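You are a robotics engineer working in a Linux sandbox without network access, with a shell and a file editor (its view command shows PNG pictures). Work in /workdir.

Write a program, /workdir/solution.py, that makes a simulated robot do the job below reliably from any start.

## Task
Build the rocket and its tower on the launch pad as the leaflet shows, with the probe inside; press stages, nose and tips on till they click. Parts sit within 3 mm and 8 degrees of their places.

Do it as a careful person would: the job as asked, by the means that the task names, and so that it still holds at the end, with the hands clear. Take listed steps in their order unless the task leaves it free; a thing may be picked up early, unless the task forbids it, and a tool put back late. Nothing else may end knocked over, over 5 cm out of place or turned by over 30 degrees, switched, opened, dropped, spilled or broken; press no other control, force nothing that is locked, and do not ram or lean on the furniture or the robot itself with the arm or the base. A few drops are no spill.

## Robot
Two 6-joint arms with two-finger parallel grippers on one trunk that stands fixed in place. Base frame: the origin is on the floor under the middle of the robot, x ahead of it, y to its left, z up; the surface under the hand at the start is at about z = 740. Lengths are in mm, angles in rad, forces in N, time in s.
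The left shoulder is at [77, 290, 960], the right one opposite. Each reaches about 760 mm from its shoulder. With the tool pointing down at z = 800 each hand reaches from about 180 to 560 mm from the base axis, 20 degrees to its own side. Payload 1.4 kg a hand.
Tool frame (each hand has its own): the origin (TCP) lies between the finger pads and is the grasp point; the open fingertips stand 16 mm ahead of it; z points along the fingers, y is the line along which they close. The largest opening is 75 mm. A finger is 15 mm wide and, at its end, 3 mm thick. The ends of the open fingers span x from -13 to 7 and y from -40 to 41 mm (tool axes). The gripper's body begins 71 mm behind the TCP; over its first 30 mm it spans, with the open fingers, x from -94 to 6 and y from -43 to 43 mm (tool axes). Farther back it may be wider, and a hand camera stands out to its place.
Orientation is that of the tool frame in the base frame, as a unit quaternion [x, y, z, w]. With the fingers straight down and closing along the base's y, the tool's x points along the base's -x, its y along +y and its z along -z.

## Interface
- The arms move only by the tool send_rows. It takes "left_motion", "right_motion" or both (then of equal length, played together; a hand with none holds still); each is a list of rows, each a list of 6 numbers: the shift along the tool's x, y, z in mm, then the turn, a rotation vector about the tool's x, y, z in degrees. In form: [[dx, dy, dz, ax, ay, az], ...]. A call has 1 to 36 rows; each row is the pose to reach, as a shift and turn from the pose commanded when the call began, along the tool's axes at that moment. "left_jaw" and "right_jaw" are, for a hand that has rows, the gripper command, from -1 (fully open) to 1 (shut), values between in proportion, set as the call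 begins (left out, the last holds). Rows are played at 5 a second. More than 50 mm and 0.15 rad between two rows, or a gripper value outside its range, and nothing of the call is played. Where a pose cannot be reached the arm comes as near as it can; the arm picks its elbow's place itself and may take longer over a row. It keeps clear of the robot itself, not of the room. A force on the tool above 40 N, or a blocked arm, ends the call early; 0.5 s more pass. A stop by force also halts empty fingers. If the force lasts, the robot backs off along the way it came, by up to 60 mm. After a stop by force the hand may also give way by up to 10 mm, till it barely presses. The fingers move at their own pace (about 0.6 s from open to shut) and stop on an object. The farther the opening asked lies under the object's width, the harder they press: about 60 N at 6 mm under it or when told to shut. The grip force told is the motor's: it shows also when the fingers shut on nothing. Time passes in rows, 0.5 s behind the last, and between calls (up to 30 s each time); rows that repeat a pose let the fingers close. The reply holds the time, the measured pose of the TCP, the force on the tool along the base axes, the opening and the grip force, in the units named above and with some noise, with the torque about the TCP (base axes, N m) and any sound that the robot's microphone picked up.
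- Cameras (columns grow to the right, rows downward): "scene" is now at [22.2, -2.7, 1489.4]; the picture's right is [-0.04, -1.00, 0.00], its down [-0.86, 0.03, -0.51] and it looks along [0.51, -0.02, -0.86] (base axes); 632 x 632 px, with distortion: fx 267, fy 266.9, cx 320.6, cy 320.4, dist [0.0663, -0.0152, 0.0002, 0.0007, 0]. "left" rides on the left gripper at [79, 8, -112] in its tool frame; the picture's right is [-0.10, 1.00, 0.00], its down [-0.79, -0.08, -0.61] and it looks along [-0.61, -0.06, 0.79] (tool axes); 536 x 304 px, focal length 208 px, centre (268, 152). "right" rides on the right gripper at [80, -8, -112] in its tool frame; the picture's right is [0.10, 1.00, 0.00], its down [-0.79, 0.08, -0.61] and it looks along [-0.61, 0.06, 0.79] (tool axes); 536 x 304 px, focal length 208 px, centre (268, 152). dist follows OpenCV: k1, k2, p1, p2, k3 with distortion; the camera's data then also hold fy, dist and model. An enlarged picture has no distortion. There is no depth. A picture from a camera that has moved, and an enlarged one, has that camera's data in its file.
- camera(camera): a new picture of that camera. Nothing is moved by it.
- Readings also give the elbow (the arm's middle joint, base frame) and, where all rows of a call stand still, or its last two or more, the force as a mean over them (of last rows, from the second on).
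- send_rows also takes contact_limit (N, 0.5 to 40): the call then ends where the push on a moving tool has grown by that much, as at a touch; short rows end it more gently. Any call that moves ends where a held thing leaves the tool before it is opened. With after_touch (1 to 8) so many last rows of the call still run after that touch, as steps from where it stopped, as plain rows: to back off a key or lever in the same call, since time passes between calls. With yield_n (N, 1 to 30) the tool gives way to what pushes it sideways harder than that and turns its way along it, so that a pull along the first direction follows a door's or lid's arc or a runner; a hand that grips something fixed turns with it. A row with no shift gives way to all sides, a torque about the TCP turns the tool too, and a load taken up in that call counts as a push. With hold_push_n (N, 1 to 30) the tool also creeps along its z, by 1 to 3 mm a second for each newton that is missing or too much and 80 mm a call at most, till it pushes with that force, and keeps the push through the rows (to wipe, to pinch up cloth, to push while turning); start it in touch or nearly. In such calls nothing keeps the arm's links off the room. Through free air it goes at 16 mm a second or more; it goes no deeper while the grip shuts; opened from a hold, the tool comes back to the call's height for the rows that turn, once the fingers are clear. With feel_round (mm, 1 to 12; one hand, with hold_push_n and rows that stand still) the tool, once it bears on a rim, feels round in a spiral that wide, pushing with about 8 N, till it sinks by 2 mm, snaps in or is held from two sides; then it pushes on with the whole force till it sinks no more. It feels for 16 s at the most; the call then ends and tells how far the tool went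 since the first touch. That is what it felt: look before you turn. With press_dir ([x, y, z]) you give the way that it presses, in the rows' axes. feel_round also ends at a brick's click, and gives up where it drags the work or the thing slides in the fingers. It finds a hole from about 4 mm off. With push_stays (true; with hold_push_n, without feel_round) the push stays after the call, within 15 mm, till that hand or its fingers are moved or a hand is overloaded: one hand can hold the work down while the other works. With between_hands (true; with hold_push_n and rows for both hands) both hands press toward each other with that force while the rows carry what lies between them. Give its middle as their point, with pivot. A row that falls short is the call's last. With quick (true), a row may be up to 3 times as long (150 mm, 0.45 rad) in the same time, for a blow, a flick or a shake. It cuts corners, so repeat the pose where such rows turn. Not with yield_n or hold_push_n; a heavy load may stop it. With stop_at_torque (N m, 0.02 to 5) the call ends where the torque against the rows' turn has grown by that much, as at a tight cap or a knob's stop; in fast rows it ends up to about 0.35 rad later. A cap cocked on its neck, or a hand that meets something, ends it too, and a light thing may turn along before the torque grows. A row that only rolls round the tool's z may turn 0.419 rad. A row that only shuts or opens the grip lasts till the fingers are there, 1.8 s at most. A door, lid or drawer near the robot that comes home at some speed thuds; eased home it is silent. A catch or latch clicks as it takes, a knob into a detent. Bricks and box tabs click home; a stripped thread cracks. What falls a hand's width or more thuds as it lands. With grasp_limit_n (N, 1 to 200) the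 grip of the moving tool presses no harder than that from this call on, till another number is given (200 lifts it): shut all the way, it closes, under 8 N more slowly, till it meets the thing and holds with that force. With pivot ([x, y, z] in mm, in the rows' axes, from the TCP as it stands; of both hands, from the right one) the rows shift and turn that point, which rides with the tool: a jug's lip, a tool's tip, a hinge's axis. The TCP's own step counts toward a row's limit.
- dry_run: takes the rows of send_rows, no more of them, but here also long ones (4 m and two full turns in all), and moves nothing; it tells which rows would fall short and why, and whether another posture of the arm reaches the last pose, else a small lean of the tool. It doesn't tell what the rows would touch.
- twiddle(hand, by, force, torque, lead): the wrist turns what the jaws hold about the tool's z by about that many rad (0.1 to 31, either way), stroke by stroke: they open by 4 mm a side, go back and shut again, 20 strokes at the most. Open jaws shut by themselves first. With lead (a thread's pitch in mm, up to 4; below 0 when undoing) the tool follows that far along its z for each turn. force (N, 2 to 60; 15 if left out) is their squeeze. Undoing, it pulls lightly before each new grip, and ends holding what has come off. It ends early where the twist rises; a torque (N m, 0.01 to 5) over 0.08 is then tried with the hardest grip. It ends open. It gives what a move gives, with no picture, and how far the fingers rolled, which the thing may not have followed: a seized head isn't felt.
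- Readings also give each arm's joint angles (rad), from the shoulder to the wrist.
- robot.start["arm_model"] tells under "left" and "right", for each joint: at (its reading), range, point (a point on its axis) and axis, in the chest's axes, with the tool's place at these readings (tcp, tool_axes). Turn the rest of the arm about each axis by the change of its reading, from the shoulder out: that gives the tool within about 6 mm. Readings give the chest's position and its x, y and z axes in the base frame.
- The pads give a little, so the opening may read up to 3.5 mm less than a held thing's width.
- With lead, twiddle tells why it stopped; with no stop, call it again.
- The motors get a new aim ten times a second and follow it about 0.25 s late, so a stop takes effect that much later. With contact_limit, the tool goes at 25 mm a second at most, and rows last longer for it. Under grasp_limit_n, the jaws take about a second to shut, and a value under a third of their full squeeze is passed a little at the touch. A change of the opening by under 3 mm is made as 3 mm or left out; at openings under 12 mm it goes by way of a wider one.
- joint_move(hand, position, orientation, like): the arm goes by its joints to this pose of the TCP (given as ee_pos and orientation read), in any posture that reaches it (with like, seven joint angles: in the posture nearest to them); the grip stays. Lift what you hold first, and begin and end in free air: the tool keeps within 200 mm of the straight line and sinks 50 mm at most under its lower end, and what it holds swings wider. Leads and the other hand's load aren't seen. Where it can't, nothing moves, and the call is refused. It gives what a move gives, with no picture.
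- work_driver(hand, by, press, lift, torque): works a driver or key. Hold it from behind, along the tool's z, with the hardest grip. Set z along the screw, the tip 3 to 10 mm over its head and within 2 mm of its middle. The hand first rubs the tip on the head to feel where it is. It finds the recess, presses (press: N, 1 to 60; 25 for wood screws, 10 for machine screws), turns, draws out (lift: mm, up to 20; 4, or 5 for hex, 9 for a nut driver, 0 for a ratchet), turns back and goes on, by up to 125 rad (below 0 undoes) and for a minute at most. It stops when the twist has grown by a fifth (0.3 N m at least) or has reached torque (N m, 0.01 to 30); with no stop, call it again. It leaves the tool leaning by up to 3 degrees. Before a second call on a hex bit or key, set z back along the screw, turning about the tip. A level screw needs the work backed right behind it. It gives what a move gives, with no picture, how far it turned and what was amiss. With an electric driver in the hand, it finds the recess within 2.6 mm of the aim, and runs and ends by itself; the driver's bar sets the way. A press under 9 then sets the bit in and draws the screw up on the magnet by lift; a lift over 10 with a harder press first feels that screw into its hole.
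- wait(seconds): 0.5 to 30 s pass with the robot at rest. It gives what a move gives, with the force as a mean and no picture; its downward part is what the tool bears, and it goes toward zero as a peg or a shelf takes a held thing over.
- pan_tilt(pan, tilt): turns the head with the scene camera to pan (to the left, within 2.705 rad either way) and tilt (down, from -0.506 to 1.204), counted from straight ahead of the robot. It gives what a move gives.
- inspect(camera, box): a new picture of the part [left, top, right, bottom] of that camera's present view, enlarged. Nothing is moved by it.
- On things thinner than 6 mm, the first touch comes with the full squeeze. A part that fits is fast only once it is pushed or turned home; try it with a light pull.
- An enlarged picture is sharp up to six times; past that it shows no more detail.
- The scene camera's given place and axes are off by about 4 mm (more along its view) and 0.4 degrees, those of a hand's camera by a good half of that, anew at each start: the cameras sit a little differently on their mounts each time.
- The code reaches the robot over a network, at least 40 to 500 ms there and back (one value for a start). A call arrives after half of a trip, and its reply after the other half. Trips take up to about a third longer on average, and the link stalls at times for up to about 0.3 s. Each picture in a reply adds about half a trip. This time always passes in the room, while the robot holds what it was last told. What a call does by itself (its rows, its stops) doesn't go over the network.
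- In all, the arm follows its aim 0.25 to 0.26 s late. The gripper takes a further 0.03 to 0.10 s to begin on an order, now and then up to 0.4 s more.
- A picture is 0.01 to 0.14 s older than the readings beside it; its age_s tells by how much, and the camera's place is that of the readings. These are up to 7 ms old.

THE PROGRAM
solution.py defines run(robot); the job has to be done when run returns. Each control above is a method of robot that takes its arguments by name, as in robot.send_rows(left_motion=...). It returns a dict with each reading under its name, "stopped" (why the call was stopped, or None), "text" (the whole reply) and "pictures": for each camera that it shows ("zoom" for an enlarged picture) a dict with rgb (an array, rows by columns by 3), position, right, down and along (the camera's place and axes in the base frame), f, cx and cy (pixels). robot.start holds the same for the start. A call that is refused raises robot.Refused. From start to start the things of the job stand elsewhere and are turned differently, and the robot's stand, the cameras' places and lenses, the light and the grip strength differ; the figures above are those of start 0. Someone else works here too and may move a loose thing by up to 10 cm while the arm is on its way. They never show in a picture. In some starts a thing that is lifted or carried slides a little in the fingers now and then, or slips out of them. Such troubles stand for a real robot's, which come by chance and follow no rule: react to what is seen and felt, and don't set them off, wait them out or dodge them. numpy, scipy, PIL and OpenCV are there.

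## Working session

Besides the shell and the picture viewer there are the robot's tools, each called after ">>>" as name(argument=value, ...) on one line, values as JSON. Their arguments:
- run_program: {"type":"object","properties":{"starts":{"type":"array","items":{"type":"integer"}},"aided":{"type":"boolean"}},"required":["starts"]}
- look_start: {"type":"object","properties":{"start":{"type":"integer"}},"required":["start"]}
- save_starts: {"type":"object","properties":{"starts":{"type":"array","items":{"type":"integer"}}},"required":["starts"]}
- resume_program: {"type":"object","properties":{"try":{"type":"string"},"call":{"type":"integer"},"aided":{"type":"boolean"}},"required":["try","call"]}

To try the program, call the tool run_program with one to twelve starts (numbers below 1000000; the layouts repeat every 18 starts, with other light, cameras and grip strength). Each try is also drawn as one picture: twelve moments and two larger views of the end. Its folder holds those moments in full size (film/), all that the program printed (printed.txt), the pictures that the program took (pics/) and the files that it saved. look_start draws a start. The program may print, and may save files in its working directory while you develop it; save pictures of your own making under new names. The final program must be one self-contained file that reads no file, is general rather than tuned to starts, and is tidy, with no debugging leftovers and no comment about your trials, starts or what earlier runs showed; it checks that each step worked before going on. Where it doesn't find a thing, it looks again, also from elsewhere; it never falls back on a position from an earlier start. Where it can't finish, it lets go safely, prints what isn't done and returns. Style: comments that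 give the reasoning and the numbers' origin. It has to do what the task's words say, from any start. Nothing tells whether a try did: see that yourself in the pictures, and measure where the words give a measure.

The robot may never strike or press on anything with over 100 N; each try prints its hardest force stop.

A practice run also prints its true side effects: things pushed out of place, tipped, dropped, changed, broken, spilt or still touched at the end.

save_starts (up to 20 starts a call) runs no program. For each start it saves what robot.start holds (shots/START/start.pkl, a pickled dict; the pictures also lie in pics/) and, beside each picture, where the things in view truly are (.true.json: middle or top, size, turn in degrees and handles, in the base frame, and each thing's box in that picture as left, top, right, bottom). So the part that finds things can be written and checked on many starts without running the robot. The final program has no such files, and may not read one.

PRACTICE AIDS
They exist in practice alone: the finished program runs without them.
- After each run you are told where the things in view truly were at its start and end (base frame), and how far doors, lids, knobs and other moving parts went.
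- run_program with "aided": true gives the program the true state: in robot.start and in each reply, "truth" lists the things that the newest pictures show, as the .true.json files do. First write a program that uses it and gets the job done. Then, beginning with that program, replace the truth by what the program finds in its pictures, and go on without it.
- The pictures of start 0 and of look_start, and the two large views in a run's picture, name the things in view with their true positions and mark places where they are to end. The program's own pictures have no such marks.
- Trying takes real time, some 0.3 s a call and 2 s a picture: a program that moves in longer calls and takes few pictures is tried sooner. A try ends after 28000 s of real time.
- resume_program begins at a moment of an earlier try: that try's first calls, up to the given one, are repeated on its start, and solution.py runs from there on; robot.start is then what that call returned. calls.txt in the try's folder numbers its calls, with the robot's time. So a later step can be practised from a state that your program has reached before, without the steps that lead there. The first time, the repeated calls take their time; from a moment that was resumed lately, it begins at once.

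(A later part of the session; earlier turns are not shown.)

```bash
cd /workdir && cat src/p4_parts.py src/p7_plan.py
```

```text
# ---------------------------------------------------------------------------
# The parts. Sizes are read off enlarged pictures; each frame has its origin under the part
# as it stands in the rocket, and z up.
# ---------------------------------------------------------------------------

SPINS = [rot(2, a * DEG) for a in range(0, 360, 10)]


def grips(width, points, headings=(0,)):
    """Tool poses that pinch a part at each (x, z), at every lean about the closing line; higher up
    where the fingertips' corners (7 mm from the pinch each way) would come within 3.5 mm of its foot."""
    return [(shift(x, 0, max(z, 3.5 + 7 * (np.cos(lean) + abs(np.sin(lean))))) @ rot(2, heading * DEG) @ rot(1, -lean)
             @ TOOL_DOWN @ shift(*-PINCH), width)
            for x, z in points for heading in headings for lean in np.arange(-180, 180, 7.5) * DEG]


def column(radius, top, x=0.0, y=0.0, half=(0.0, 0.0)):
    """An upright rounded box that a part fills: what the hand has to keep out of."""
    return (x, y, *half, radius, top)


def distances(points, room):
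    """From each point (..., 3) to the nearest of some columns."""
    x, y, yaw, half_x, half_y, radius, top = room.astype(np.float32).T
    px, py, pz = np.moveaxis(points.astype(np.float32), -1, 0)[..., None]
    dx, dy, c, s = px - x, py - y, np.cos(yaw), np.sin(yaw)
    a, b = np.maximum(np.abs(c * dx + s * dy) - half_x, 0), np.maximum(np.abs(c * dy - s * dx) - half_y, 0)
    a, b = np.maximum(np.sqrt(a * a + b * b) - radius, 0), np.maximum(pz - top, 0)
    return np.sqrt((a * a + b * b).min(-1, initial=1e8))


def stud(radius, z0, z1, colour):
    return [(radius, z0, colour), (radius, z1 - 1, colour), (radius - 1, z1, colour), (0, z1, colour)]


class Kind:
    """One sort of thing. `alike` are the turns after which it is the same; `lying` are its
    poses at rest on a table other than standing; `depth` is how far it slides into its seat.
    `makeshift` holds are good enough to bring it nearer, but not to fit it."""

    def __init__(self, name, solids, columns, holds=(), alike=(np.eye(4),), lying=(), depth=0.0, clicks=False,
                 makeshift=()):
        self.name, self.shape, self.columns = name, Shape(solids), np.array(columns, float)
        holds = [(G, width, sound) for group, sound in ((holds, True), (makeshift, False))
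                 for G, width in group if self.fits_in_hand(G, width)]
        self.grips, self.widths, self.sound = (np.array([hold[k] for hold in holds]) for k in range(3))
        self.alike, self.round = np.array(alike), alike is SPINS
        self.depth, self.clicks = depth, clicks
        self.height = self.shape.corners[:, 2].max()
        self.rests = [np.eye(4)]
        for R in lying:
            self.rests.append(shift(*-apply(R, self.shape.centre)[:2], -apply(R, self.shape.corners)[:, 2].min()) @ R)

    def fits_in_hand(self, G, width):
        """Do only the fingers' inner faces touch the part?"""
        centres, radii = hand_balls(G[None], width + 1)
        gaps = distances(centres[0], self.room(np.eye(4))) - radii
        return ((gaps > np.where(np.arange(len(radii)) < 2 * len(FINGER_BALLS), 0, 5)) | (centres[0, :, 2] < -radii - 5)).all()

    def nearest(self, T, goal):
        """T, turned by that one of the like turns which brings it nearest to `goal`."""
        return T @ self.alike[np.trace((inverse(goal) @ T @ self.alike)[:, :3, :3], axis1=1, axis2=2).argmax()]

    def room(self, T):
        """The columns that it fills at a pose, as (x, y, yaw, half length, half width, radius, top)."""
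        if T[2, 2] > 0.97:
            c = self.columns
            return np.c_[apply(T, c[:, [0, 1, 5]])[:, :2], np.full(len(c), yaw_of(T)), c[:, 2:5], c[:, 5] + T[2, 3]]
        heading = np.arctan2(T[1, 2], T[0, 2])
        corners = apply(rot(2, -heading) @ T, self.shape.corners)
        low, high = corners.min(0), corners.max(0)
        return np.array([[*apply(rot(2, heading), (low + high) / 2)[:2], heading, *(high - low)[:2] / 2, 0, high[2]]])


class Assembly:
    """Things that stand on one another, as one upright kind with one shape."""
    rests = alike = [np.eye(4)]

    def __init__(self, things):
        self.things, self.shape = things, self
        self.corners = np.vstack([apply(T, shape.corners) for shape, T in things])
        self.centre = (self.corners.min(0) + self.corners.max(0)) / 2
        self.radius = np.linalg.norm(self.corners - self.centre, axis=1).max() + 0.5

    def edges(self, eye):
        edges = [(shape.edges(apply(inverse(T), eye)), T) for shape, T in self.things]
        return (np.vstack([apply(T, points) for (points, _), T in edges]),
                np.vstack([along @ T[:3, :3].T for (_, along), T in edges]))

    def hit(self, eye, rays):
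        hits = [(shape.hit(apply(inverse(T), eye), rays @ T[:3, :3]), T) for shape, T in self.things]
        return first_hit([(t, normal @ T[:3, :3].T, colour) for (t, normal, colour), T in hits])


def tail_solids():
    """A nozzle, a core with the stud, and four sectors whose lips form the T-slots."""
    solids = [Turned([(0, 0, 0), (18.7, 0, BLACK), (18, 15, BLACK), (24, 15, WHITE), (24, 20, WHITE),
                      (12.7, 20, WHITE)] + stud(12.7, 59.5, 68, WHITE)[1:]),
              prism([apply(Q, (13.1, y, 0))[:2] for Q in QUARTERS for y in (-4.4, 4.4)], (20, 59.5), WHITE)]
    arc = np.linspace(np.arcsin(4.4 / 24), np.arccos(4.4 / 24), 12)
    for Q in QUARTERS:
        solids.append(prism([*(24 * np.c_[np.cos(arc), np.sin(arc)]), (13.1, 4.4), (4.4, 13.1)], (20, 59.5), WHITE, Q))
        solids += [prism([(20.4, 2.4 * s), (23.9, 2.4 * s), (23.6, 4.4 * s), (20.4, 4.4 * s)], (20, 58), WHITE, Q)
                   for s in (-1, 1)]
        solids.append(box((23.5, 23.8), (-2.4, 2.4), (20, 58), GREY, Q))    # the dark inside, as it shows between the lips
    return solids


PAD_TOP = 12.3
PINS = [apply(Q, (33.23, 33.23, 0))[:2] for Q in QUARTERS]
SOCKET_Y = 90.0
RACK_TOP = 6.0
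RACK_ROWS = (-54, -18, 18, 54)
RACK_SLOTS = [shift(-23, y, RACK_TOP) for y in RACK_ROWS]
ON_SIDE = [rot(1, 90 * DEG)]

PAD = Kind('pad',
           [box((-73.6, 73.6), (-73.6, 111.7), (1.5, PAD_TOP), SLATE),
            box((-73.6, 73.6), (-73.6, 111.7), (0, 1.5), UNKNOWN), square_post(5.85, PAD_TOP, 25.6, 1, SLATE)]
           + [Turned([(0, PAD_TOP, 0)] + stud(3.75, PAD_TOP, 30, SLATE), pin) for pin in PINS]
           + [box((12.25, 16.8), (-16.8, 16.8), (PAD_TOP, 25), SLATE, shift(0, SOCKET_Y, 0) @ Q) for Q in QUARTERS],
           [column(0, PAD_TOP, 0, 19, (74, 93)), column(0, 26, half=(6, 6)), column(0, 25, 0, SOCKET_Y, (17, 17))]
           + [column(4, 30, *pin) for pin in PINS])
RACK = Kind('rack',
            [box((-25.3, 26.3), (-72, 72), (0, RACK_TOP), GREY)]
            + [box((-11.4, 22.5), (y + 2.7 * s, y + 6.4 * s), (RACK_TOP, 16), GREY) for y in RACK_ROWS for s in (-1, 1)],
            [column(0, RACK_TOP, half=(26, 72))] + [column(0, 16, 5.5, y, (17, 6.4)) for y in RACK_ROWS])
TAIL = Kind('tail', tail_solids(), [column(24, 60), column(13, 68)],
            grips(48, [(0, 38)], (25, 35, 45, 55, 65)), QUARTERS, [rot(1, 90 * DEG) @ rot(2, 45 * DEG)], depth=13.6)
FIN = Kind('fin',
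           [box((0, 5.9), (-4, 4), (0, 39), RED),
            Block([(x, y, z) for x, z in ((5.9, 0), (46, 0), (46, 13), (11, 39), (5.9, 39)) for y in (-2.05, 2.05)], RED)],
           [column(0, 39, 3, 0, (3, 4))] + [column(0, top, x, 0, (5, 2)) for x, top in ((11, 39), (21, 35), (31, 28), (41, 20))],
           grips(4.1, [(22, 23), (28, 22), (33, 21.5)], (0, 180)),
           lying=[rot(0, 90 * side * DEG) @ rot(2, -2.8 * side * DEG) for side in (1, -1)], depth=40)
# A fin that lies flat offers only the two ends of its thick root, to fingers that lean by 30 degrees at most.
FLAT_FIN = Kind('fin', FIN.shape.solids, [column(0, -99)],
                makeshift=[(shift(3, 4 * side, 19.5) @ rot(0, 90 * side * DEG) @ G, width) for side in (1, -1)
                           for G, width in grips(39, [(0, 0)], (0, 180)) if G[2, 2] < -0.85])
BOOSTER = Kind('booster',
               [Turned([(0, 0, 0), (10.9, 0, BLACK), (11, 18.8, BLACK), (12, 18.8, BLUE), (12, 53.9, BLUE),
                        (12, 59.1, WHITE), (12, 66, BLUE)] + stud(7.5, 66, 74, BLUE))],
               [column(12, 66), column(7.5, 74)], grips(24, [(0, 46), (0, 56)]), SPINS, ON_SIDE, depth=18)
TIP = Kind('tip',
           [Turned([(0, 0, 0), (12, 0, RED), (12, 8, RED), (10.5, 14.4, RED), (7.9, 20, RED), (3.9, 25, RED),
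                    (1.3, 28.2, RED), (0, 28.2, RED)])],
           [column(12, 14), column(9.5, 21), column(5, 29)], grips(24, [(0, 11.5)]), SPINS, [rot(1, 108 * DEG)],
           depth=8, clicks=True, makeshift=grips(24, [(0, 17), (0, 22)]))
LOWER_TANK = Kind('lower tank',
                  [Turned([(0, 0, 0), (24, 0, WHITE), (24, 30, WHITE), (24, 35, RED), (24, 37, WHITE),
                           (24, 42, RED), (24, 46, WHITE)] + stud(14.9, 46, 55, WHITE))],
                  [column(24, 46), column(15, 55)], grips(48, [(0, 22), (0, 32)]), SPINS, ON_SIDE,
                  depth=8.5, clicks=True)
COLLAR = Kind('collar',
              [Turned([(0, 0, 0), (24, 0, BLACK), (24, 8, BLACK), (20, 22, BLACK)] + stud(8.9, 22, 31, BLACK))],
              [column(24, 14), column(22, 22), column(9, 31)], grips(48, [(0, 11.5)]), SPINS, [rot(1, 106 * DEG)],
              depth=9, clicks=True)
UPPER_TANK = Kind('upper tank',
                  [Turned([(0, 0, 0), (20, 0, BLUE), (20, 19.9, BLUE), (20, 25.1, WHITE), (20, 30, BLUE)]
                          + stud(16.5, 30, 38, BLUE)[:3]
                          + [(12.4, 38, BLUE), (11.4, 37, BLUE), (11.4, 30, BLUE), (0, 30, BLUE)])],
                  [column(20, 30), column(16.6, 38)], grips(40, [(0, 15)]), SPINS, ON_SIDE, depth=9, clicks=True)
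PROBE = Kind('probe',
             [Turned([(0, 0, 0), (11, 0, GOLD), (11, 11.45, GOLD), (11, 16.5, NAVY), (11, 21.5, GOLD),
                      (3.5, 25.5, GLINT), (6.9, 29.5, GLINT), (7, 30.7, SILVER), (0, 30.7, SILVER)])],
             [column(11, 23), column(7, 31)], grips(22, [(0, 20), (0, 13)]), SPINS, ON_SIDE, depth=8)
NOSE = Kind('nose',
            [Turned([(0, 34, 0), (13.5, 34, UNKNOWN), (17, 21, GREY), (17, 1.3, GREY), (18.4, 0, WHITE), (20, 0, WHITE),
                     (20, 22, WHITE), (16.9, 34.1, WHITE), (12.8, 42.7, RED), (8.4, 50.2, RED), (2, 57, RED), (0, 57, RED)])],
            [column(20, 30), column(17, 41), column(11, 52), column(5, 57)], grips(40, [(0, 13)]), SPINS,
            [rot(1, 104.5 * DEG), rot(1, 114 * DEG)], depth=8, clicks=True)
TOWER = Kind('tower',
             [box((-12, 12), (-12, 12), (0, 11), YELLOW), box((-12, 12), (-12, 12), (135, 140), YELLOW),
              square_post(5, 140, 154, 1.3, YELLOW), box((-11.5, 11.5), (-11.5, 11.5), (11, 135), UNKNOWN)]
             + [box((10, 12), (10, 12), (11, 135), YELLOW, Q) for Q in QUARTERS],
             [column(0, 140, half=(12, 12)), column(0, 154, half=(5, 5))], grips(24, [(0, 85), (0, 102)]), QUARTERS,
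             ON_SIDE, depth=13)
TOWER_ARM = Kind('tower arm',
                 [box((5.35, 11), (-11, 11), (0, 12.45), YELLOW, Q) for Q in QUARTERS]
                 + [box((11, 66.1), (-6.85, 6.85), (0, 12), YELLOW)]
                 + [box((x, x + 5.05), (-7.1, 7.1), (1.3, 12.25), BLACK) for x in (38.25, 48.3, 58.35)],
                 [column(0, 13, half=(11, 11)), column(0, 12.3, 38.5, 0, (27.5, 7))],
                 grips(22, [(0, 11.5)], (0, 180)) + grips(14, [(26, 11.5), (45, 11.5)], (0, 180)),
                 lying=[rot(0, 90 * DEG), rot(0, -90 * DEG)], depth=14,
                 makeshift=grips(32, [(0, 11.5), (30, 11.5), (52, 11.5)], (-30, 30, 150, 210)))

# Open fingers on either side of the finished tower. Leaning by 75 degrees or more, they pass 10 mm under its arm.
ASTRIDE = Kind('tower', TOWER.shape.solids, TOWER.columns,
               [(G, width) for G, width in grips(38, [(-5, 98)]) if G[0, 2] > 0.94 and -0.3 < G[2, 2] < 0.01])

# The leaflet, step by step: the part, the step that gave its seat (None: the pad), and its place there.
# Of like parts the far ones come first, so that the hand need not reach over the near ones.
STEPS = ([(TAIL, None, shift(0, 0, PAD_TOP))]
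         + [(FIN, 0, QUARTERS[k] @ shift(13.6, 0, 19)) for k in (0, 1, 3, 2)]
         + [(BOOSTER, None, shift(*PINS[k], PAD_TOP)) for k in (0, 3, 1, 2)]
         + [(TIP, 5 + k, shift(0, 0, 66)) for k in range(4)]
         + [(LOWER_TANK, 0, shift(0, 0, 59.7)), (COLLAR, 13, shift(0, 0, 46)), (UPPER_TANK, 14, shift(0, 0, 22)),
            (PROBE, 15, shift(0, 0, 30)), (NOSE, 15, shift(0, 0, 30)), (TOWER, None, shift(0, SOCKET_Y, PAD_TOP)),
            (TOWER_ARM, 18, shift(0, 0, 140) @ rot(2, -90 * DEG))])


# ---------------------------------------------------------------------------
# Planning: which hand, which grip, and where to put a part down if one grip cannot do it all.
# Everything stands on the table, so a hand that is clear at a pose is clear straight above it too.
# ---------------------------------------------------------------------------

FINGER_GAP = 5.0        # mm of air on each side of a part that the open fingers need at the least
STAND_BACK = 70.0       # mm from a hand-over at which a hand is clear of the other
MOVE_COST = 6.0         # an extra put-down counts as much as a tight and stretched grip
# Safety margins (mm) grow from the fingertips, whose place is known best, toward the arm.
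HAND_MARGINS = np.r_[np.tile(0.8 + 0.04 * (16 - FINGER_BALLS[:, 2]), 2), np.full(len(HAND_BALLS), 5.0)]
BALL_GROUPS = [HAND_MARGINS < 1.4, (HAND_MARGINS >= 1.4) & (HAND_MARGINS < 5), HAND_MARGINS >= 5]


# Columns round the robot's crossbar, mast and arm mounts that it keeps its hands out of, mapped with dry_run.
OWN_FRAME = np.array([(0, 0, 0, 166, 480, 0, 860), (0, 0, 0, 0, 0, 61, 1600)]
                     + [(65, y, 0, 0, 0, 65, 1005) for y in (-300, 300)], float)
FRAME_BALLS = np.r_[HAND_BALLS, [(0, y, z, 10) for y in (-20, 20) for z in (8, -40)]]


def frame_air(arm, q):
    """Air between the robot's frame and the hand as the robot reckons it, less the 10 mm that an aim runs ahead."""
    tools = arm.base @ forward(q)
    centres = FRAME_BALLS[:, :3] @ tools[:, :3, :3].transpose(0, 2, 1) + tools[:, None, :3, 3]
    return (distances(centres, OWN_FRAME) - FRAME_BALLS[:, 3]).min(1) - 10


def clearances(centres, radii, room):
    """Air (n, m) round balls (n, m, 3): over the table and from the columns near them."""
    air = centres[..., 2] - TABLE_Z
    if len(centres):
        low, high = centres.min((0, 1)), centres.max((0, 1))
        reach = room[:, 3:6].sum(1)[:, None] + radii.max() + 30
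        near = room[((room[:, :2] > low[:2] - reach) & (room[:, :2] < high[:2] + reach)).all(1)
                    & (room[:, 6] > (centres[..., 2] - radii).min() - 30)]
        for k in range(0, len(centres), 64):
            air[k:k + 64] = np.minimum(air[k:k + 64], distances(centres[k:k + 64], near))
    return air - radii


def arm_balls(arm, q):
    """Centres (n, m, 3) and radii of the balls that fill an arm and its hand at n joints."""
    tools = arm.shoulder.world() @ forward(q + arm.errors[0])
    centres, radii = zip(hand_balls(tools, arm.opening), link_balls(arm.base, q))
    return np.concatenate(centres, 1), np.concatenate(radii)


def arm_columns(arm, q):
    """Columns that hold an arm at the joints q: the other one may pass beside it or over it."""
    (centres,), radii = arm_balls(arm, q[None])
    return np.c_[centres[:, :2], np.zeros((len(radii), 3)), radii, centres[:, 2] + radii]


def posture_cost(q):
    """Rises toward the joints' ends, where a correction or a push has no room."""
    room = np.minimum(q - Q_MIN, Q_MAX - q) - [0.05, 0.05, 0.03, 0.05, 0.06, 0.08]
    cost = (np.exp(-np.maximum(room, 0) / [0.1, 0.1, 0.22, 0.12, 0.15, 0.1]) * [2, 2, 4, 3, 3, 2]).sum(-1)
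    # The elbow's last 20 degrees add only 8 mm of reach, and there the readings are least true.
    cost += 12 * np.exp(-np.maximum(room[..., 2], 0) / 0.11) + 0.4 * q[..., 4] ** 2
    return np.where((room > 0).all(-1), cost, np.inf)


def strain(q, points):
    """The robot ends a call when a joint lags by about 10 degrees. This passes 1 where a push of
    28 N (a usual click) straight down at `points`, in the arm's frame, would bring one that far."""
    frames = joint_frames(q)
    axes = np.stack([frames[:, k, :3, axis] for k, axis in enumerate(AXES)], 1)
    torques = np.cross(axes, points - frames[:, :6, :3, 3])[..., 2] * 28 / 1000
    return ((torques / STIFFNESS / (10 * DEG)) ** 4).sum(1)


def hand_cost(tools, openings, room):
    centres, radii = hand_balls(tools, openings)
    air = clearances(centres, radii + HAND_MARGINS, room)
    least = np.array([air[:, group].min(1) for group in BALL_GROUPS])
    return np.where((least > 0).all(0), (2.5 * np.exp(-np.maximum(least, 0) / [[2], [3], [8]])).sum(0), np.inf)


class Router:
    """Weighs the ways of handling one part. `grips` are tool poses in its frame; if a hand holds it,
    that hold is the last of them. `troubles` are the (arm, tool pose) at which something has gone wrong."""

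    def __init__(self, arms, kind, troubles=(), held=None):
        self.arms, self.kind, self.troubles = arms, kind, troubles
        self.grips, self.widths, self.sound = kind.grips, kind.widths, kind.sound
        if held is not None:
            # A hold that is there already is not given up for a millimetre less air at its release.
            self.grips = np.r_[self.grips, [inverse(held.T)]]
            self.widths, self.sound = np.r_[self.widths, held.parent.opening - 2], np.r_[self.sound, held.parent.sound]

    def costs(self, T, room, rise, pressed):
        """For the part at T: the cost (arm, grip) of holding it there and up to `rise` mm higher,
        and which of its like turns gives that cost."""
        tools = T @ self.kind.alike[:, None] @ self.grips
        lean = np.arctan2(-tools[..., 2, 0], -tools[..., 2, 2])
        level = np.abs(tools[..., 2, 1])
        # The hand's camera sees a part and what is under it best at a lean of about 25 degrees.
        base = ((lean - 25 * DEG) / (35 * DEG)) ** 2 + 8 * level + 3 * ~self.sound
        possible = (level < 0.7) & (lean > -55 * DEG) & (lean < 101 * DEG)
        openings = np.broadcast_to(self.widths, base.shape)[possible] + 2 * FINGER_GAP
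        tools = tools[possible]
        # The crossbar hides a part that lies close under it from a camera behind the fingers.
        sight = tools[:, None, :3] @ np.array([(60, 0, -84, 1), (40, 0, -56, 1)])[..., None]
        base[possible] += 3 * np.exp(-distances(sight[..., 0], OWN_FRAME[:1]).min(1) / 6)
        costs = np.full((len(self.arms),) + base.shape, np.inf)
        for cost, arm in zip(costs, self.arms):
            q = arm.joints_for(tools)
            with np.errstate(invalid='ignore'):
                c = base[possible] + np.maximum(posture_cost(q),
                                                0.7 * posture_cost(arm.joints_for(shift(0, 0, rise) @ tools)))
                if pressed:
                    c += np.fmin(strain(q, apply(inverse(arm.base), T[:3, 3])), 8)
            for trouble in (T for other, T in self.troubles if other is arm):
                c += 4 * np.exp(-(((tools - trouble)[:, :3] / [0.35, 0.35, 0.35, 30]) ** 2).sum((1, 2)))
            ok = np.isfinite(c)
            if ok.any():
                c[ok] += hand_cost(tools[ok], openings[ok], room)
                ok = np.isfinite(c)
            if ok.any():
                air = np.minimum(clearances(*link_balls(arm.base, q[ok]), room).min(1) - 12, frame_air(arm, q[ok]))
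                c[ok] += np.where(air > 0, 2 * np.exp(-np.maximum(air, 0) / 8), np.inf)
            cost[possible] = c
        return costs.min(1), costs.argmin(1)

    def station(self, T, room, rise=None, shorts=(0.0,), pressed=False):
        rise = rise or 0.5 * self.kind.height + 25
        found = [self.costs(shift(0, 0, short) @ T, room, rise - short, pressed) for short in shorts]
        costs = np.array([cost + short / 8 for (cost, _), short in zip(found, shorts)])
        best = costs.argmin(0)
        return Station(T, costs.min(0), np.choose(best, [turn for _, turn in found]), np.array(shorts)[best], False)

    def seat(self, T, room):
        station = self.station(T, room, self.kind.depth + 10, (0, 6, 12, 18) if self.kind is FIN else (0,), self.kind.clicks)
        return station._replace(cost=np.where(self.sound, station.cost, np.inf), seat=True)

    def hand(self, arm):
        cost = np.full((len(self.arms), len(self.grips)), np.inf)
        cost[self.arms.index(arm), -1] = 0
        return Station(None, cost, None, None, False)

    def between(self, spots, room, lying):
        """Stations at the freest of the spots before each arm and between the arms, at all turns;
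        with the part lying too, if it does so now."""
        air = np.minimum(distances(spots, room), 110)
        air[air < self.kind.shape.radius * 0.5 + 25] = -np.inf
        stations = []
        for y in 3 * (0, 280, -280):
            merit = air - 0.2 * np.linalg.norm(spots[:, :2] - (400, y), axis=1)
            if np.isfinite(merit.max()):
                spot = spots[merit.argmax()]
                air[np.linalg.norm(spots - spot, axis=1) < 100] = -np.inf
                for rest in [np.eye(4)] + lying:
                    stations += [self.station(on_table(*spot[:2], yaw * DEG) @ rest, room)
                                 for yaw in range(0, 360 // len(self.kind.alike) if rest[2, 2] > 0.99 else 360, 15)]
        return [station for station in stations if np.isfinite(station.cost.min())]


# A pose at which a part may be taken or left. For each arm and grip it has a cost, the like turn of the
# part that this needs, and how far short of the pose it is let go where the fingers cannot follow (a fin).
Station = collections.namedtuple('Station', 'T cost turn short seat')


def best_move(start, end):
    cost = start.cost + end.cost
    return cost.min(), np.unravel_index(cost.argmin(), cost.shape)


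def best_detour(start, end, stations):
    """The cost of the cheapest way by one or two of the stations, and the first of them."""
    if not stations:
        return np.inf, None
    costs = np.array([s.cost.ravel() for s in stations])
    onward = (costs + end.cost.ravel()).min(1)
    onward = np.minimum(onward, [((costs + c).min(1) + onward).min() + MOVE_COST for c in costs])
    total = (costs + start.cost.ravel()).min(1) + MOVE_COST + onward
    return total.min(), stations[total.argmin()]


def hands_apart(tools, opening, other):
    """The air between a hand at each of some poses and the balls `other`, (centres, radii), of the other hand."""
    centres, radii = hand_balls(tools, opening)
    return (np.linalg.norm(centres[:, :, None] - other[0], axis=-1) - radii[:, None] - other[1]).min((1, 2))


def meeting(giver, taker, G, room, rng):
    """The pose for the part in one hand at which the other best takes it with the grip G; None if there is none.
    Before and after, each hand stands back along its fingers, and has a free way up from there."""
    places = np.c_[rng.uniform((330, -120, TABLE_Z + 130), (480, 120, TABLE_Z + 280), (6000, 3))]
    poses = np.array([pose(R, place) for R, place in zip(Rotation.random(len(places), rng).as_matrix(), places)])
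    joints = np.array([[arm.joints_for(poses @ grip @ shift(0, 0, -back)) for back in (0, STAND_BACK)]
                       for arm, grip in ((giver, inverse(giver.held.T)), (taker, G))])
    with np.errstate(invalid='ignore'):
        costs = posture_cost(joints).max(1).sum(0)
    for k in np.argsort(costs)[:np.isfinite(costs).sum()]:
        (give, gone), (take, ready) = joints[:, :, k]
        if all(frame_air(arm, q[None]) > 10 and clearances(*arm_balls(arm, q[None]), room).min() > 30
               and clearances(*arm_balls(arm, q[None]), arm_columns(other, other_q)).min() > 15
               for arm, q, other, other_q in ((taker, ready, giver, give), (giver, gone, taker, take))):
            return poses[k]


def climb(arm, q):
    """Joints on a way up from q in steps of 20 mm: straight up, and toward the shoulder where the arm is too short."""
    T = forward(q)
    inward, back, way = -unit(T[:2, 3]), 0, [q]
    elbow = np.clip(q[2], Q_MIN[2], -60 * DEG)      # a straighter one gains 6 mm, and follows badly
    for up in range(20, 260, 20):
        while not (higher := backward(shift(*inward * back, up) @ T))[2] > elbow + up / 1000 and back < 300:
            back += 5
        if np.isfinite(higher).all():
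            way.append(np.clip(higher, Q_MIN, Q_MAX))
    return np.array(way)


def travel_path(arm, goal, room, load):
    """A way from where the arm is up, across and down to the joints `goal`, and the pace (mm a row)
    that the air along it allows. `load` are balls in the tool frame."""
    widened = room + [0, 0, 0, 0, 0, 80, 0]     # a thing may have been moved since it was last seen

    def survey(q):
        """The air at each of some joints, and a cost for it. A fast tool strays by centimetres."""
        tools = arm.shoulder.world() @ forward(q + arm.errors[0])
        carried = load[:, :3] @ tools[:, :3, :3].transpose(0, 2, 1) + tools[:, None, :3, 3], load[:, 3]
        centres, radii = zip(arm_balls(arm, q), carried)
        centres, radii = np.concatenate(centres, 1), np.concatenate(radii)
        air = np.minimum(clearances(centres, radii, room).min(1), frame_air(arm, q) + 10)
        unsafe = clearances(centres[:, ::4], radii[::4], widened).min(1) < 10
        return air, np.maximum(35 - air, 0) ** 2 / 15 + 200 * (air < 3) + 4 * unsafe

    def across(a, b):
        return np.linspace(a, b, int(np.abs(b - a) @ [500, 500, 400, 250, 180, 130] / 25) + 3)[1:-1]

    def effort(a, b):
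        return np.abs(b - a) @ [30, 30, 30, 12, 9, 6]

    def climbing(way):
        """Going straight up or down is safe however little air there is."""
        places = forward(way)[:, :2, 3]
        return np.cumsum(2 + np.clip(np.linalg.norm(places - places[0], axis=1) / 10, 0.05, 1) * survey(way)[1])

    ups, downs = climb(arm, arm.q), climb(arm, goal)
    leave, arrive = climbing(ups), climbing(downs)
    best = np.inf, None
    for bound, i, j in sorted((leave[i] + arrive[j] + effort(a, b), i, j)
                              for i, a in enumerate(ups) for j, b in enumerate(downs) if i % 2 == j % 2 == 0):
        if bound < best[0]:
            middle = np.vstack([ups[i], across(ups[i], downs[j]), downs[j]])
            total = bound + survey(middle)[1].sum()
            if total < best[0]:
                best = total, np.vstack([ups[1:i], middle, downs[:j][::-1]])
    DEV.log('    travel', len(best[1]), survey(best[1])[0].round()[::2].astype(int))  # dev
    return best[1], np.clip(0.8 * survey(best[1])[0], 8, 45)
```

```bash
cd /workdir && cat src/p8_find.py
```

```text
# ---------------------------------------------------------------------------
# Finding things: enlarged pictures from the head are joined into one plan of the table
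# ---------------------------------------------------------------------------

# All that the arms can reach (mm), and behind it what stands up from there; a pixel is 1 mm.
PLAN_X, PLAN_Y = (160, 870), (-700, 700)
ON_TABLE = spread((0.02, 0.02, 4), (3, 3, 0.1))
TUMBLED = spread((8, 8, 8), (4, 4, 4))      # what has fallen may have come to lean on something


def table_plan(tiles, camera):
    """From pictures taken at the pose `camera`, the one that it would take if it looked straight down."""
    eye = camera[:3, 3]
    size = int(np.ptp(PLAN_Y)), int(np.ptp(PLAN_X))
    plan = Picture(dict(rgb=np.zeros((size[1], size[0], 3)), f=eye[2] - TABLE_Z, position=eye,
                        cx=PLAN_Y[1] - eye[1], cy=PLAN_X[1] - eye[0],
                        right=(0, -1, 0), down=(-1, 0, 0), along=(0, 0, -1)))
    plan.turn, plan.faintest, plan.any_colour = inverse(camera) @ plan.given, 0.2, False
    total = 1e-6
    for tile in tiles:
        H = plan.lens() @ plan.turn[:3, :3].T @ np.linalg.inv(tile.lens())
        inset = np.minimum.outer(*(np.minimum(np.arange(n), np.arange(n)[::-1]) for n in tile.size[::-1]))
        weight = cv2.warpPerspective(inset.astype(np.float32) ** 2, H, size)[..., None]
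        plan.rgb += weight * cv2.warpPerspective(cv2.GaussianBlur(tile.rgb, (0, 0), 0.6), H, size)
        total += weight
    plan.rgb /= total
    # The table's wood fills most of the plan, and so tells the colour of the light.
    warm = plan.rgb[..., 0] > 1.3 * plan.rgb[..., 2] + 20
    if warm.sum() < 2000:
        raise Setback('the table does not show')
    plan.rgb *= TOPS[WOOD] / np.median(plan.rgb[warm], axis=0)
    return plan


def likeness(rgb, colour):
    """How well each pixel passes for a colour in some light, from 0 to 1."""
    dark = 0.7 * WALLS[colour]
    span = 1.25 * TOPS[colour] - dark
    expected = dark + np.clip((rgb - dark) @ span / (span @ span), 0, 1)[..., None] * span
    off = np.linalg.norm(rgb - expected, axis=-1) / (0.1 * np.linalg.norm(expected, axis=-1) + 8)
    return 1 / (1 + off ** 4)


def liking(T):
    """From above, a lying cone can look like a standing one; most parts stand."""
    return 1.0 if T[2, 2] > 0.99 else 0.75


class Survey:
    """A plan in which things are sought by their colours, proved by their edges, and struck out."""

    def __init__(self, plan, rng, pad=None):
        self.plan, self.camera, self.rng, self.pad = plan, plan.given, rng, pad
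        self.eye = self.camera[:3, 3]
        rgb = cv2.GaussianBlur(plan.rgb, (0, 0), 0.8)
        # Of the parts, only the yellow lattice of the tower has no one colour.
        self.like = np.array([likeness(rgb, colour or YELLOW) for colour in range(len(TOPS))])
        self.unexplained = np.ones(rgb.shape[:2], np.float32)
        self.things = []
        self.notes = []  # dev
        wood = cv2.morphologyEx((self.like[WOOD] > 0.5).astype(np.uint8), cv2.MORPH_OPEN, np.ones((9, 9)))
        if not wood.any():
            raise Setback('the table does not show')
        outline = max(cv2.findContours(wood, cv2.RETR_EXTERNAL, cv2.CHAIN_APPROX_SIMPLE)[0], key=cv2.contourArea)
        self.table = cv2.fillConvexPoly(np.zeros_like(wood), cv2.convexHull(outline), 1)
        # Where parts may stand: among the wood, with the notches closed that they make in its outline.
        # The far half keeps its wide notches: the leaflet stands there, with pictures of parts on it.
        wood = cv2.morphologyEx(cv2.fillPoly(np.zeros_like(wood), [outline], 1), cv2.MORPH_CLOSE, np.ones((75, 75)))
        wood[len(wood) // 2:] = self.table[len(wood) // 2:]
        self.ground = cv2.erode(wood, np.ones((9, 9)))

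    def pixels(self, points):
        return self.plan.pixels(apply(inverse(self.camera), points))

    def points(self, pixels, z=TABLE_Z):
        rays = self.plan.rays(np.reshape(pixels, (-1, 2))) @ self.camera[:3, :3].T
        return self.eye + rays * (z - self.eye[2]) / rays[:, 2:]

    def draw(self, shape, T, step=None):
        """Pixels on a thing and just round it (as wood), their heights, colours and area each."""
        corners = np.clip(self.pixels(apply(T, shape.corners)), -100, self.plan.size + 100)
        step = step or max(np.sqrt(np.prod(np.ptp(corners, axis=0))) / 15, 1)
        grid = np.meshgrid(*(np.arange(a - 2 * step, b + 2 * step, step)
                             for a, b in zip(corners.min(0).round(), corners.max(0))))
        pixels = np.stack(grid, -1).reshape(-1, 2)
        rays = self.plan.rays(pixels) @ self.camera[:3, :3].T
        depth, which, colour, _ = cast([(shape, T)], self.eye, rays)
        near = cv2.dilate((which == 0).reshape(grid[0].shape).astype(np.uint8), np.ones((3, 3))).ravel() > 0
        return pixels[near], (self.eye[2] + depth * rays[:, 2])[near], colour[near], step ** 2

    def strike_out(self, shape, T):
        self.things.append((shape, T))
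        pixels, _, colour, _ = self.draw(shape, T, 1)
        keep = self.plan.inside(pixels) & (colour != WOOD)
        u, v = pixels[keep].astype(int).T
        explained = np.zeros_like(self.unexplained)
        explained[v, u] = np.minimum(2 * self.like[colour[keep], v, u], 1)
        self.unexplained *= 1 - cv2.dilate(explained, np.ones((4, 4)))

    def worth(self, shape, T, shifts):
        """For each shift of a thing: the area (mm2) that it explains, less twice what gainsays it."""
        pixels, z, colour, area = self.draw(shape, T)
        scale = self.plan.f / (self.eye[2] - z)
        moved = pixels + (shifts @ self.camera[:2, :2])[:, None] * scale[:, None]
        u, v = np.moveaxis(np.clip(moved + 0.5, 0, self.plan.size - 1).astype(int), -1, 0)
        like, wood = self.like[colour, v, u], self.like[WOOD, v, u]
        gain = np.where(colour == WOOD, like - 0.8, np.where(colour == UNKNOWN, like, like - (1 - like) * (0.5 + wood)))
        return (gain * self.unexplained[v, u]).sum(1) * area, (colour != WOOD).sum() * area

    def onto_pad(self, shape, T):
        """What seems to lie on the table within the pad's outline lies on the pad, nearer to the camera."""
        ray = apply(T, shape.centre) - self.eye
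        raised = shift(*ray * PAD_TOP / ray[2]) @ T
        if self.pad is not None and distances(apply(raised, shape.centre) * [1, 1, 0], PAD.room(self.pad)) == 0:
            return raised
        return T

    def guesses(self, kind):
        """(worth for its area, pose) for each way that a kind may rest in each cell that has its colour."""
        found = []
        for rest in kind.rests:
            period = 360 // len(kind.alike) if rest[2, 2] > 0.99 else 360
            rest = shift(*-apply(rest, kind.shape.centre)[:2], 0) @ rest
            colours = self.draw(kind.shape, on_table(450, 0) @ rest)[2]
            main = np.bincount(colours[colours != WOOD]).argmax()
            coloured = (self.like[main] > np.maximum(self.like[WOOD], 0.5)) * self.unexplained
            v, u = np.nonzero(cv2.blur(coloured, (15, 15))[::4, ::4] > 0.18)
            places = self.points(4 * np.c_[u, v], apply(rest, kind.shape.centre)[2] + TABLE_Z)[:, :2]
            u, v = np.clip(self.pixels(np.c_[places, np.full(len(places), TABLE_Z)]), 0, self.plan.size - 1).astype(int).T
            places = places[self.ground[v, u] > 0]
            cells = (places // 70) @ [100, 1]
            for cell in np.unique(cells):
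                middle = places[cells == cell].mean(0)
                shifts = places[cells == cell] - middle
                for yaw in np.arange(0, period, 15) * DEG:
                    worth, area = self.worth(kind.shape, on_table(*middle, yaw) @ rest, shifts)
                    if worth.max() > 0.05 * area:
                        T = on_table(*middle + shifts[worth.argmax()], yaw) @ rest
                        found.append((worth.max() / area * liking(rest), self.onto_pad(kind.shape, T)))
        return found

    def prove(self, kind, T, sigma=ON_TABLE):
        """Fits a guess to the edges. Gives its pose and its merit: its worth, scaled down by the edges not met."""
        pivot = shift(*apply(T, kind.shape.centre))
        if kind in (PAD, RACK):
            # These are guessed at coarsely, and are so long that the camera's error along its view shows in their size.
            sigma = sigma + spread(0, (3, 3, 8))
        fit = Fit(self.plan, self.camera, [(kind.shape, T)] + self.things, [0], pivot, np.diag(sigma ** 2), self.rng)
        # One view tells little of its distance: its lowest corner is kept where it was.
        sunk = np.diff([apply(pose, kind.shape.corners)[:, 2].min() for pose in (fit.poses()[0], T)])
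        ray = pivot[:3, 3] - self.eye
        T = shift(*ray * sunk / ray[2]) @ fit.poses()[0]
        worth, area = self.worth(kind.shape, T, np.zeros((1, 2)))
        # Only its faint inner edges tell which way round the pad lies.
        share = fit.plain_share if kind is PAD else fit.share
        self.last = worth[0] / area, share  # dev
        return worth[0] * share ** 2 * liking(T) * (share > 0.45 and worth[0] > 0.15 * area), T

    def candidates(self, kind, count, thorough):
        """(merit, pose) at the likeliest few places, for the best of the guesses at each."""
        guesses = sorted(self.guesses(kind), key=lambda guess: -guess[0])
        found = []
        while guesses and len(found) < count:
            centres = np.array([apply(T, kind.shape.centre) for _, T in guesses])
            here = np.linalg.norm(centres - centres[0], axis=1) < 25
            tries = [T for (worth, T), near in zip(guesses, here) if near and worth > 0.7 * guesses[0][0]]
            standing, lying = [T for T in tries if T[2, 2] > 0.99][:5], [T for T in tries if T[2, 2] <= 0.99][:3]
            options = [self.prove(kind, T) for T in standing + lying]
            if thorough and len(found) < 3 and guesses[0][0] > 0.25:
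                # The tail may have rolled its slots any way.
                rolls = np.arange(0, 90, 15) * DEG if kind is TAIL else (0, 0)
                options += [self.prove(kind, T @ rot(2, roll), TUMBLED) for T in lying for roll in rolls]
            found.append(max(options, key=lambda option: option[0]))
            guesses = [guess for guess, near in zip(guesses, here) if not near]
        return found

    def find(self, wanted):
        """Finds things of the kinds in the list `wanted`. Gives a list of (kind, pose)."""
        wanted, found = list(wanted), []
        for kinds, spare, thorough in (({PAD}, 4, False), (set(wanted), 4, False), (set(wanted), 12, True)):
            options = [(merit, kind, T) for kind in dict.fromkeys(wanted) if kind in kinds
                       for merit, T in self.candidates(kind, wanted.count(kind) + spare, thorough) if merit > 0]
            while options:
                options.sort(key=lambda option: option[0])
                merit, kind, T = options.pop()
                # What was struck out meanwhile may have taken its colours, or hidden its edges.
                fresh, T = self.prove(kind, T, 0.3 * ON_TABLE) if kind in wanted else (0, T)
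                if fresh > 0.7 * merit:
                    self.notes.append(self.last)  # dev
                    self.strike_out(kind.shape, T)
                    wanted.remove(kind)
                    found.append((kind, T))
                elif fresh > 0:
                    options.append((fresh, kind, T))
        return found

    def clutter(self):
        """Columns for whatever else is on the table, from the near edges of its outline. They rise in steps
        at 15 degrees from upright: the leaflet leans back by about 25, and parts may stand close before it."""
        foreign = (self.like[WOOD] < 0.3).astype(np.uint8) & cv2.erode(self.table, np.ones((15, 15)))
        for shape, T in self.things:
            outline = cv2.convexHull(self.pixels(apply(T, shape.corners)).round().astype(np.int32))
            cv2.polylines(cv2.fillConvexPoly(foreign, outline, 0), [outline], True, 0, 9)
        foreign[PLAN_X[1] - 260:] = 0       # the robot's own frame shows there
        foreign = cv2.morphologyEx(foreign, cv2.MORPH_OPEN, np.ones((11, 11)))
        columns = []
        for outline in cv2.findContours(foreign, cv2.RETR_EXTERNAL, cv2.CHAIN_APPROX_SIMPLE)[0]:
            corners = self.points(cv2.approxPolyDP(cv2.convexHull(outline), 2, True))[:, :2]
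            size = np.ptp(corners, axis=0).max()
            for a, b in zip(corners, np.roll(corners, 1, 0)):
                middle, inward = (a + b) / 2, unit(b - a)[::-1] * [1, -1]
                inward *= np.sign(inward @ (corners.mean(0) - middle))
                if inward @ unit(middle - self.eye[:2]) > 0.2:
                    columns += [(*middle + (back + 10) * inward, np.arctan2(*(b - a)[::-1]), np.linalg.norm(b - a) / 2,
                                 10, 0, TABLE_Z + top)
                                for back, top in ((0, 45), (12, 110), (30, 200), (55, 350)) if top < 2.5 * size]
        return np.array(columns).reshape(-1, 7)

    def spots(self):
        """A grid of places well inside the table, where a part may be put down."""
        inner = cv2.erode(self.table, np.ones((81, 81)), borderValue=0)
        v, u = np.nonzero(inner[::20, ::20])
        return self.points(20 * np.c_[u, v])
```

```bash
cd /workdir && cat src/p8b_scene.py
```

```text
# ---------------------------------------------------------------------------
# The scene: all bodies, the cameras that measure them, and the arms' ways between them
# ---------------------------------------------------------------------------

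SHAPE_ERROR = spread(0.15, 0.1)             # how well the shapes above match the real parts
UNPLACED = spread((0, 0, 20), (30, 30, 0))  # all that is known is that it rests on the table
SLID = spread((2, 8, 2), (4, 0.5, 4))       # how a part may slide between the pads, along the tool's axes
JOLTED = spread(2.0, (1.0, 1.0, 3.0))       # and how it may have moved in its seat
LEANING = spread(7, 4)
IN_RACK = spread((1.0, 0.3, 1.0), (1.5, 0.4, 0.2))


def box_round(points, view, zoom):
    """The part of a camera's view that shows some points (in its frame), enlarged by no more than `zoom`."""
    pixels = np.clip(view.pixels(points), 0, view.size)
    half = view.size * np.clip(((np.ptp(pixels, axis=0) + 24) / view.size).max(), 1 / zoom, 1) / 2
    middle = np.clip((pixels.min(0) + pixels.max(0)) / 2, half, view.size - half)
    return [int(round(v)) for v in (*(middle - half), *(middle + half))]


class Scene:
    def __init__(self, robot):
        self.robot, self.belief, self.rng = robot, Belief(), np.random.default_rng(0)
        self.arms = [Arm(robot, self.belief, name) for name in ('left', 'right')]
        self.head = None
        self.pad, rack = Body(self.belief, PAD), Body(self.belief, RACK)
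        self.stock = ([self.pad, rack] + [Body(self.belief, FIN, rack, slot, IN_RACK) for slot in RACK_SLOTS]
                      + [Body(self.belief, kind) for kind, _, _ in STEPS if kind is not FIN])
        self.clutter, self.spots = np.zeros((0, 7)), None

    def bodies(self):
        """Those whose places are known."""
        return [body for body in self.stock if not any(b.lost for b in body.line())]

    def room(self, *without):
        return np.vstack([b.kind.room(b.world()) for b in self.bodies() if b not in without] + [self.clutter])

    def outline(self, body):
        return apply(body.world(), body.kind.shape.corners)

    # -- measuring --

    def things(self, arm):
        """The bodies and a hand: the one given, or else one that holds something."""
        arm = arm or next((arm for arm in self.arms if arm.held), None)
        return [(b.kind.shape, b.world()) for b in self.bodies()] + (arm.own_shapes(arm.world()) if arm else [])

    def fit(self, body, picture, camera, looser=0):
        """Fits one body in a picture from the frame `camera`. Also gives what that measures in the filter."""
        pivot = body.world()
        A = adjoint(inverse(pivot)) @ (body.jacobian() - camera.jacobian())
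        return Fit(picture, camera.world() @ picture.turn, self.things(camera.parent), [self.bodies().index(body)],
                   pivot, A @ self.belief.P @ A.T + looser, self.rng), A

    def measure(self, body, picture, camera, wary=False):
        """True if the body's edges are met about where they are expected. It also tries whether
        a held one has slid in the fingers and, if `wary`, whether any other has shifted a little."""
        fit, A = self.fit(body, picture, camera)
        held = isinstance(body.parent, Arm)
        if (wary or held) and fit.count and fit.share < 0.85:
            if held:
                sigma, axes = SLID, inverse(body.T) @ shift(*PINCH)
            elif body.parent:
                sigma, axes = JOLTED, np.eye(4)
            else:
                sigma = 2 * ON_TABLE if body.world()[2, 2] > 0.999 else np.maximum(2 * ON_TABLE, spread(6, 2))
                axes = inverse(body.world()) @ self.middle(body)
            B = adjoint(axes) * sigma
            wider, _ = self.fit(body, picture, camera, B @ B.T)
            if wider.share > max(fit.share + 0.15, 0.58):
                DEV.log('    slid', body.kind.name, fit.share, wider.share, wider.twist / spread(1, 1))  # dev
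                body.loosen(sigma, axes)
                fit = wider
        body.last = (fit.count, fit.share, fit.surprise if fit.count else 0)  # dev
        if fit.share > 0.45 and fit.surprise < 5:
            self.belief.update(A, *fit.measurement(SHAPE_ERROR))
            body.doubts = 0
            return True
        body.doubts += fit.count > 30 and fit.share < 0.3
        return False

    def orient(self, picture, camera, bodies, floor):
        """Fits some bodies as a whole: that tells the camera's error more surely than any one of them.
        `floor` allows for the errors of their own poses. True if enough of them was met."""
        T = camera.world()
        A = adjoint(inverse(T)) @ (self.pad.jacobian() - camera.jacobian())
        fit = Fit(picture, T, self.things(camera.parent), [self.bodies().index(body) for body in bodies], T,
                  A @ self.belief.P @ A.T, self.rng)
        DEV.log('      pic orient', fit.count, fit.share, fit.twist / spread(1, 1))  # dev
        if fit.share > 0.3:
            self.belief.update(A, *fit.measurement(floor))
        return fit.share > 0.3

    def observe(self, picture, camera, bodies=None, focus=None):
        """Measures some bodies or all, one in the hand last. Gives those that were met."""
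        bodies = sorted(bodies or self.bodies(), key=lambda body: isinstance(body.parent, Arm))
        seen = [body for body in bodies if self.measure(body, picture, camera, body is focus)]
        DEV.observed(self, picture, camera, bodies)  # dev
        return seen

    def compare(self, picture, camera, *bodies):
        """Measures what is built and some more bodies in one picture. Gives those that were met."""
        built = [body for body in self.bodies() if body.built]
        self.orient(picture, camera, [body for body in built if body.kind is not TOWER_ARM and body.kind is not TOWER], spread(0.1, 0.4))
        return self.observe(picture, camera, built + list(bodies))

    def picture(self, arm, points):
        """A picture from the hand, enlarged on some points by up to four times."""
        return arm.picture(box_round(apply(inverse(arm.camera.world()), points), arm.view, 4))

    def head_picture(self, points):
        box = box_round(apply(inverse(self.head.world()), points), self.view, 6)
        return Picture(self.robot.inspect(camera='scene', box=box)['pictures']['zoom'])

    def look_round(self, arm):
        picture = arm.picture()
        self.orient(picture, arm.camera, [body for body in self.bodies() if body is not arm.held], spread(0.2, 1.0))
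        return self.observe(picture, arm.camera)

    def look_at(self, arm, body):
        """True if an enlarged picture from the hand shows the body."""
        return body in self.observe(self.picture(arm, self.outline(body)), arm.camera, body.line()[::-1], body)

    def viewpoints(self, body):
        """Free poses of the hands over a body, as (arm, joints), those that show most of its edges first."""
        centre, room, found = self.middle(body)[:3, 3], self.room(), []
        index = self.bodies().index(body)
        for arm, heading, lean, ahead, up in itertools.product(self.arms, (-50, -15, 15, 50), (0, 20, 40),
                                                               (-40, 20, 70), (70, 140)):
            toward = np.arctan2(*(centre - arm.base[:3, 3])[1::-1]) + heading * DEG
            T = shift(*centre) @ rot(2, toward) @ shift(ahead, 0, up) @ rot(1, -lean * DEG) @ TOOL_DOWN
            q = arm.joints_for(T)
            if (np.isfinite(posture_cost(q)) and frame_air(arm, q[None]) > 10
                    and clearances(*hand_balls(T[None], FULL_OPENING), room).min() > 20):
                edges = Edges(arm.view, T @ arm.camera.T, self.things(None) + arm.own_shapes(T), [index], 0)
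                found.append((arm.view.inside(edges.pixel, 15).sum() / (100 + up), arm, q))
        return [(arm, q) for merit, arm, q in sorted(found, key=lambda option: -option[0]) if merit > 0.08]

    def look_for(self, body):
        """True if a body shows from one of the three best viewpoints that are well apart."""
        views = self.viewpoints(body)
        for _ in range(3):
            if views:
                arm, q = views[0]
                self.travel(arm, q)
                self.look_round(arm)
                if self.look_at(arm, body):
                    return True
                views = [view for view in views if view[0] is not arm or np.abs(view[1] - q).max() > 0.5]
        return False

    def calibrate(self, arm):
        """The hand's camera is degrees off at first: three views of the table show by how much."""
        pad = self.pad.world()[:3, 3]
        toward = np.arctan2(*(pad - arm.base[:3, 3])[1::-1])
        for heading, lean in ((0, 25), (35, 15), (-35, 30)):
            T = (shift(min(pad[0], 510), pad[1], TABLE_Z + 215) @ rot(2, toward + heading * DEG) @ shift(-120, 0, 0)
                 @ rot(1, -lean * DEG) @ TOOL_DOWN)
            q = arm.joints_for(T)
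            if np.isfinite(q).all():
                self.travel(arm, np.clip(q, Q_MIN, Q_MAX))
                picture = arm.picture()
                if self.orient(picture, arm.camera, self.bodies(), spread(0.3, 2.0)):
                    self.observe(picture, arm.camera)

    # -- finding --

    def as_kind(self, body):
        """A body with all that stands on it."""
        things = [(b.kind.shape, inverse(body.world()) @ b.world()) for b in self.stock if body in b.line()]
        return body.kind if len(things) == 1 else Assembly(things)

    def relocate(self, plan, camera, wanted):
        """Seeks some bodies anywhere in a plan. Those that it does not show stay as they were."""
        survey = Survey(plan, self.rng, None if self.pad in wanted else self.pad.world())
        wanted = [body for body in wanted if not any(b in wanted for b in body.line()[1:])]
        for body in self.bodies():
            if not any(b in wanted for b in body.line()):
                survey.strike_out(body.kind.shape, body.world())
        kinds = [self.as_kind(body) for body in wanted]
        found = survey.find(kinds)
        placed = []
        while found:
            # Like bodies go to the nearest of the places found.
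            _, i, j = min((np.linalg.norm((body.world() - T)[:3, 3]), i, j) for i, body in enumerate(wanted)
                          for j, (kind, T) in enumerate(found) if kinds[i] is kind and body not in placed)
            body, T = wanted[i], found.pop(j)[1]
            DEV.log('  found', body.kind.name, T[:3, 3], round(T[2, 2], 2), 'was', body.world()[:3, 3] if not body.lost else '-')  # dev
            # One that touches another may lean on it.
            leans = self.spots is not None and not body.kind in (PAD, RACK) and distances(
                apply(T, body.kind.shape.corners), self.room(body)).min() < 2
            self.rest(body, T, LEANING if leans else 0.6 * ON_TABLE)
            body.lost, body.built, body.doubts = False, body is self.pad, 0
            placed.append(body)
        for body in placed:
            # It was found relative to the camera, and so shares the camera's error.
            self.unsettle(body, UNPLACED)
            A = adjoint(inverse(self.middle(body)))[2:5] @ (body.jacobian() - camera.jacobian())
            self.belief.update(A, np.diag((0.4 * ON_TABLE[2:5]) ** -2), np.zeros(3))
            self.measure(body, plan, camera)
        return survey

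    def rest(self, body, T, sigma):
        """Puts a body on the table. One that lies may do so at a somewhat other slope than its kind's,
        and the tail may have rolled any of its slots up."""
        if T[2, 2] < 0.99:
            sigma = np.maximum(sigma, spread((4, 4, 0), (0, 0, 0.7)))
        body.put(None, T, spread((0, 0, 20 * (body.kind is TAIL and T[2, 2] < 0.99)), 0))
        self.unsettle(body, sigma)

    def unsettle(self, body, sigma):
        """Allows that a body has moved; `sigma` holds along the base's axes, about the body's middle."""
        body.loosen(sigma, inverse(body.world()) @ self.middle(body))

    def middle(self, body):
        return shift(*apply(body.world(), body.kind.shape.centre))

    def unsure(self):
        return [body for body in self.stock
                if body.lost or (body.doubts > 1 and not body.built and not isinstance(body.parent, Arm))]

    def survey(self):
        """Takes the whole table in from the head, with the arms out of the way."""
        for arm in self.arms:
            self.park(arm)
        if self.head is None:
            self.robot.pan_tilt(pan=0.0, tilt=0.95)
            self.view = Picture(self.robot.camera(camera='scene')['pictures']['scene'])
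            self.head = Frame(self.belief, None, self.view.given, spread(0.4, (4, 4, 7)))
        view, side = self.view, 0.5 * self.view.f
        corners = view.pixels(apply(inverse(view.given), [(x, y, TABLE_Z) for x in PLAN_X for y in PLAN_Y]))
        low, high = np.clip(corners.min(0), 0, view.size), np.clip(corners.max(0), 0, view.size) - side
        lefts, tops = (np.linspace(a, b, int((b - a) / (0.95 * side)) + 2) for a, b in zip(low, high))
        tiles = [Picture(self.robot.inspect(camera='scene', box=[int(v) for v in (u, v, u + side, v + side)])
                         ['pictures']['zoom']) for v in tops for u in lefts]
        plan = table_plan(tiles, self.head.world())
        DEV.plan(plan, tiles)  # dev
        loose = [body for body in self.bodies() if not body.built and not isinstance(body.parent, Arm)]
        for body in loose:
            if not self.measure(body, plan, self.head):
                body.doubts = 2
        survey = self.relocate(plan, self.head, self.unsure())
        if self.spots is None:
            self.clutter, self.spots = survey.clutter(), survey.spots()
        DEV.observed(self, plan, self.head, self.bodies())  # dev

    def glance(self, arm):
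        """Seeks what is in doubt in one picture from the hand."""
        picture = arm.picture()
        self.observe(picture, arm.camera)
        if self.unsure():
            self.relocate(table_plan([picture], arm.camera.world()), arm.camera, self.unsure())

    def search(self):
        """The head does not see behind the rocket or close under itself: the hands look there."""
        for x, y, lean in ((270, 130, -20), (400, 130, 15), (400, 350, 10), (480, 150, 35)):
            for arm in self.arms:
                if self.unsure():
                    T = shift(x, y * arm.side, TABLE_Z + 230) @ rot(2, -20 * DEG * arm.side) @ rot(1, -lean * DEG)
                    self.travel(arm, arm.joints_above(shift(0, 0, -60) @ T @ TOOL_DOWN, 60))
                    self.glance(arm)

    # -- moving --

    def load(self, arm):
        """Balls in the tool frame that cover what the hand holds."""
        if arm.held is None:
            return np.zeros((0, 4))
        corners = arm.held.kind.shape.corners
        corners = corners[::len(corners) // 60 + 1]
        return np.c_[apply(arm.held.T, corners), np.full(len(corners), 2.0)]

    def move(self, arm, q, **options):
        """Takes an arm to the joints q, clear of everything, and of the other arm if that is out over the table."""
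        room = [arm_columns(other, other.q) for other in self.arms if other is not arm and not other.parked()]
        arm.follow(*travel_path(arm, q, np.vstack(room + [self.room(arm.held)]), self.load(arm)), **options)
        if arm.calls > 15:
            arm.resync()
        if arm.q[2] < -50 * DEG:
            arm.take_readings(self.robot.wait(seconds=3))     # a stretched arm is slow to come to rest

    def park(self, arm):
        if not arm.parked():
            self.move(arm, arm.park)

    def travel(self, arm, q, **options):
        for other in self.arms:
            if other is not arm:
                self.park(other)
        self.move(arm, q, **options)
```

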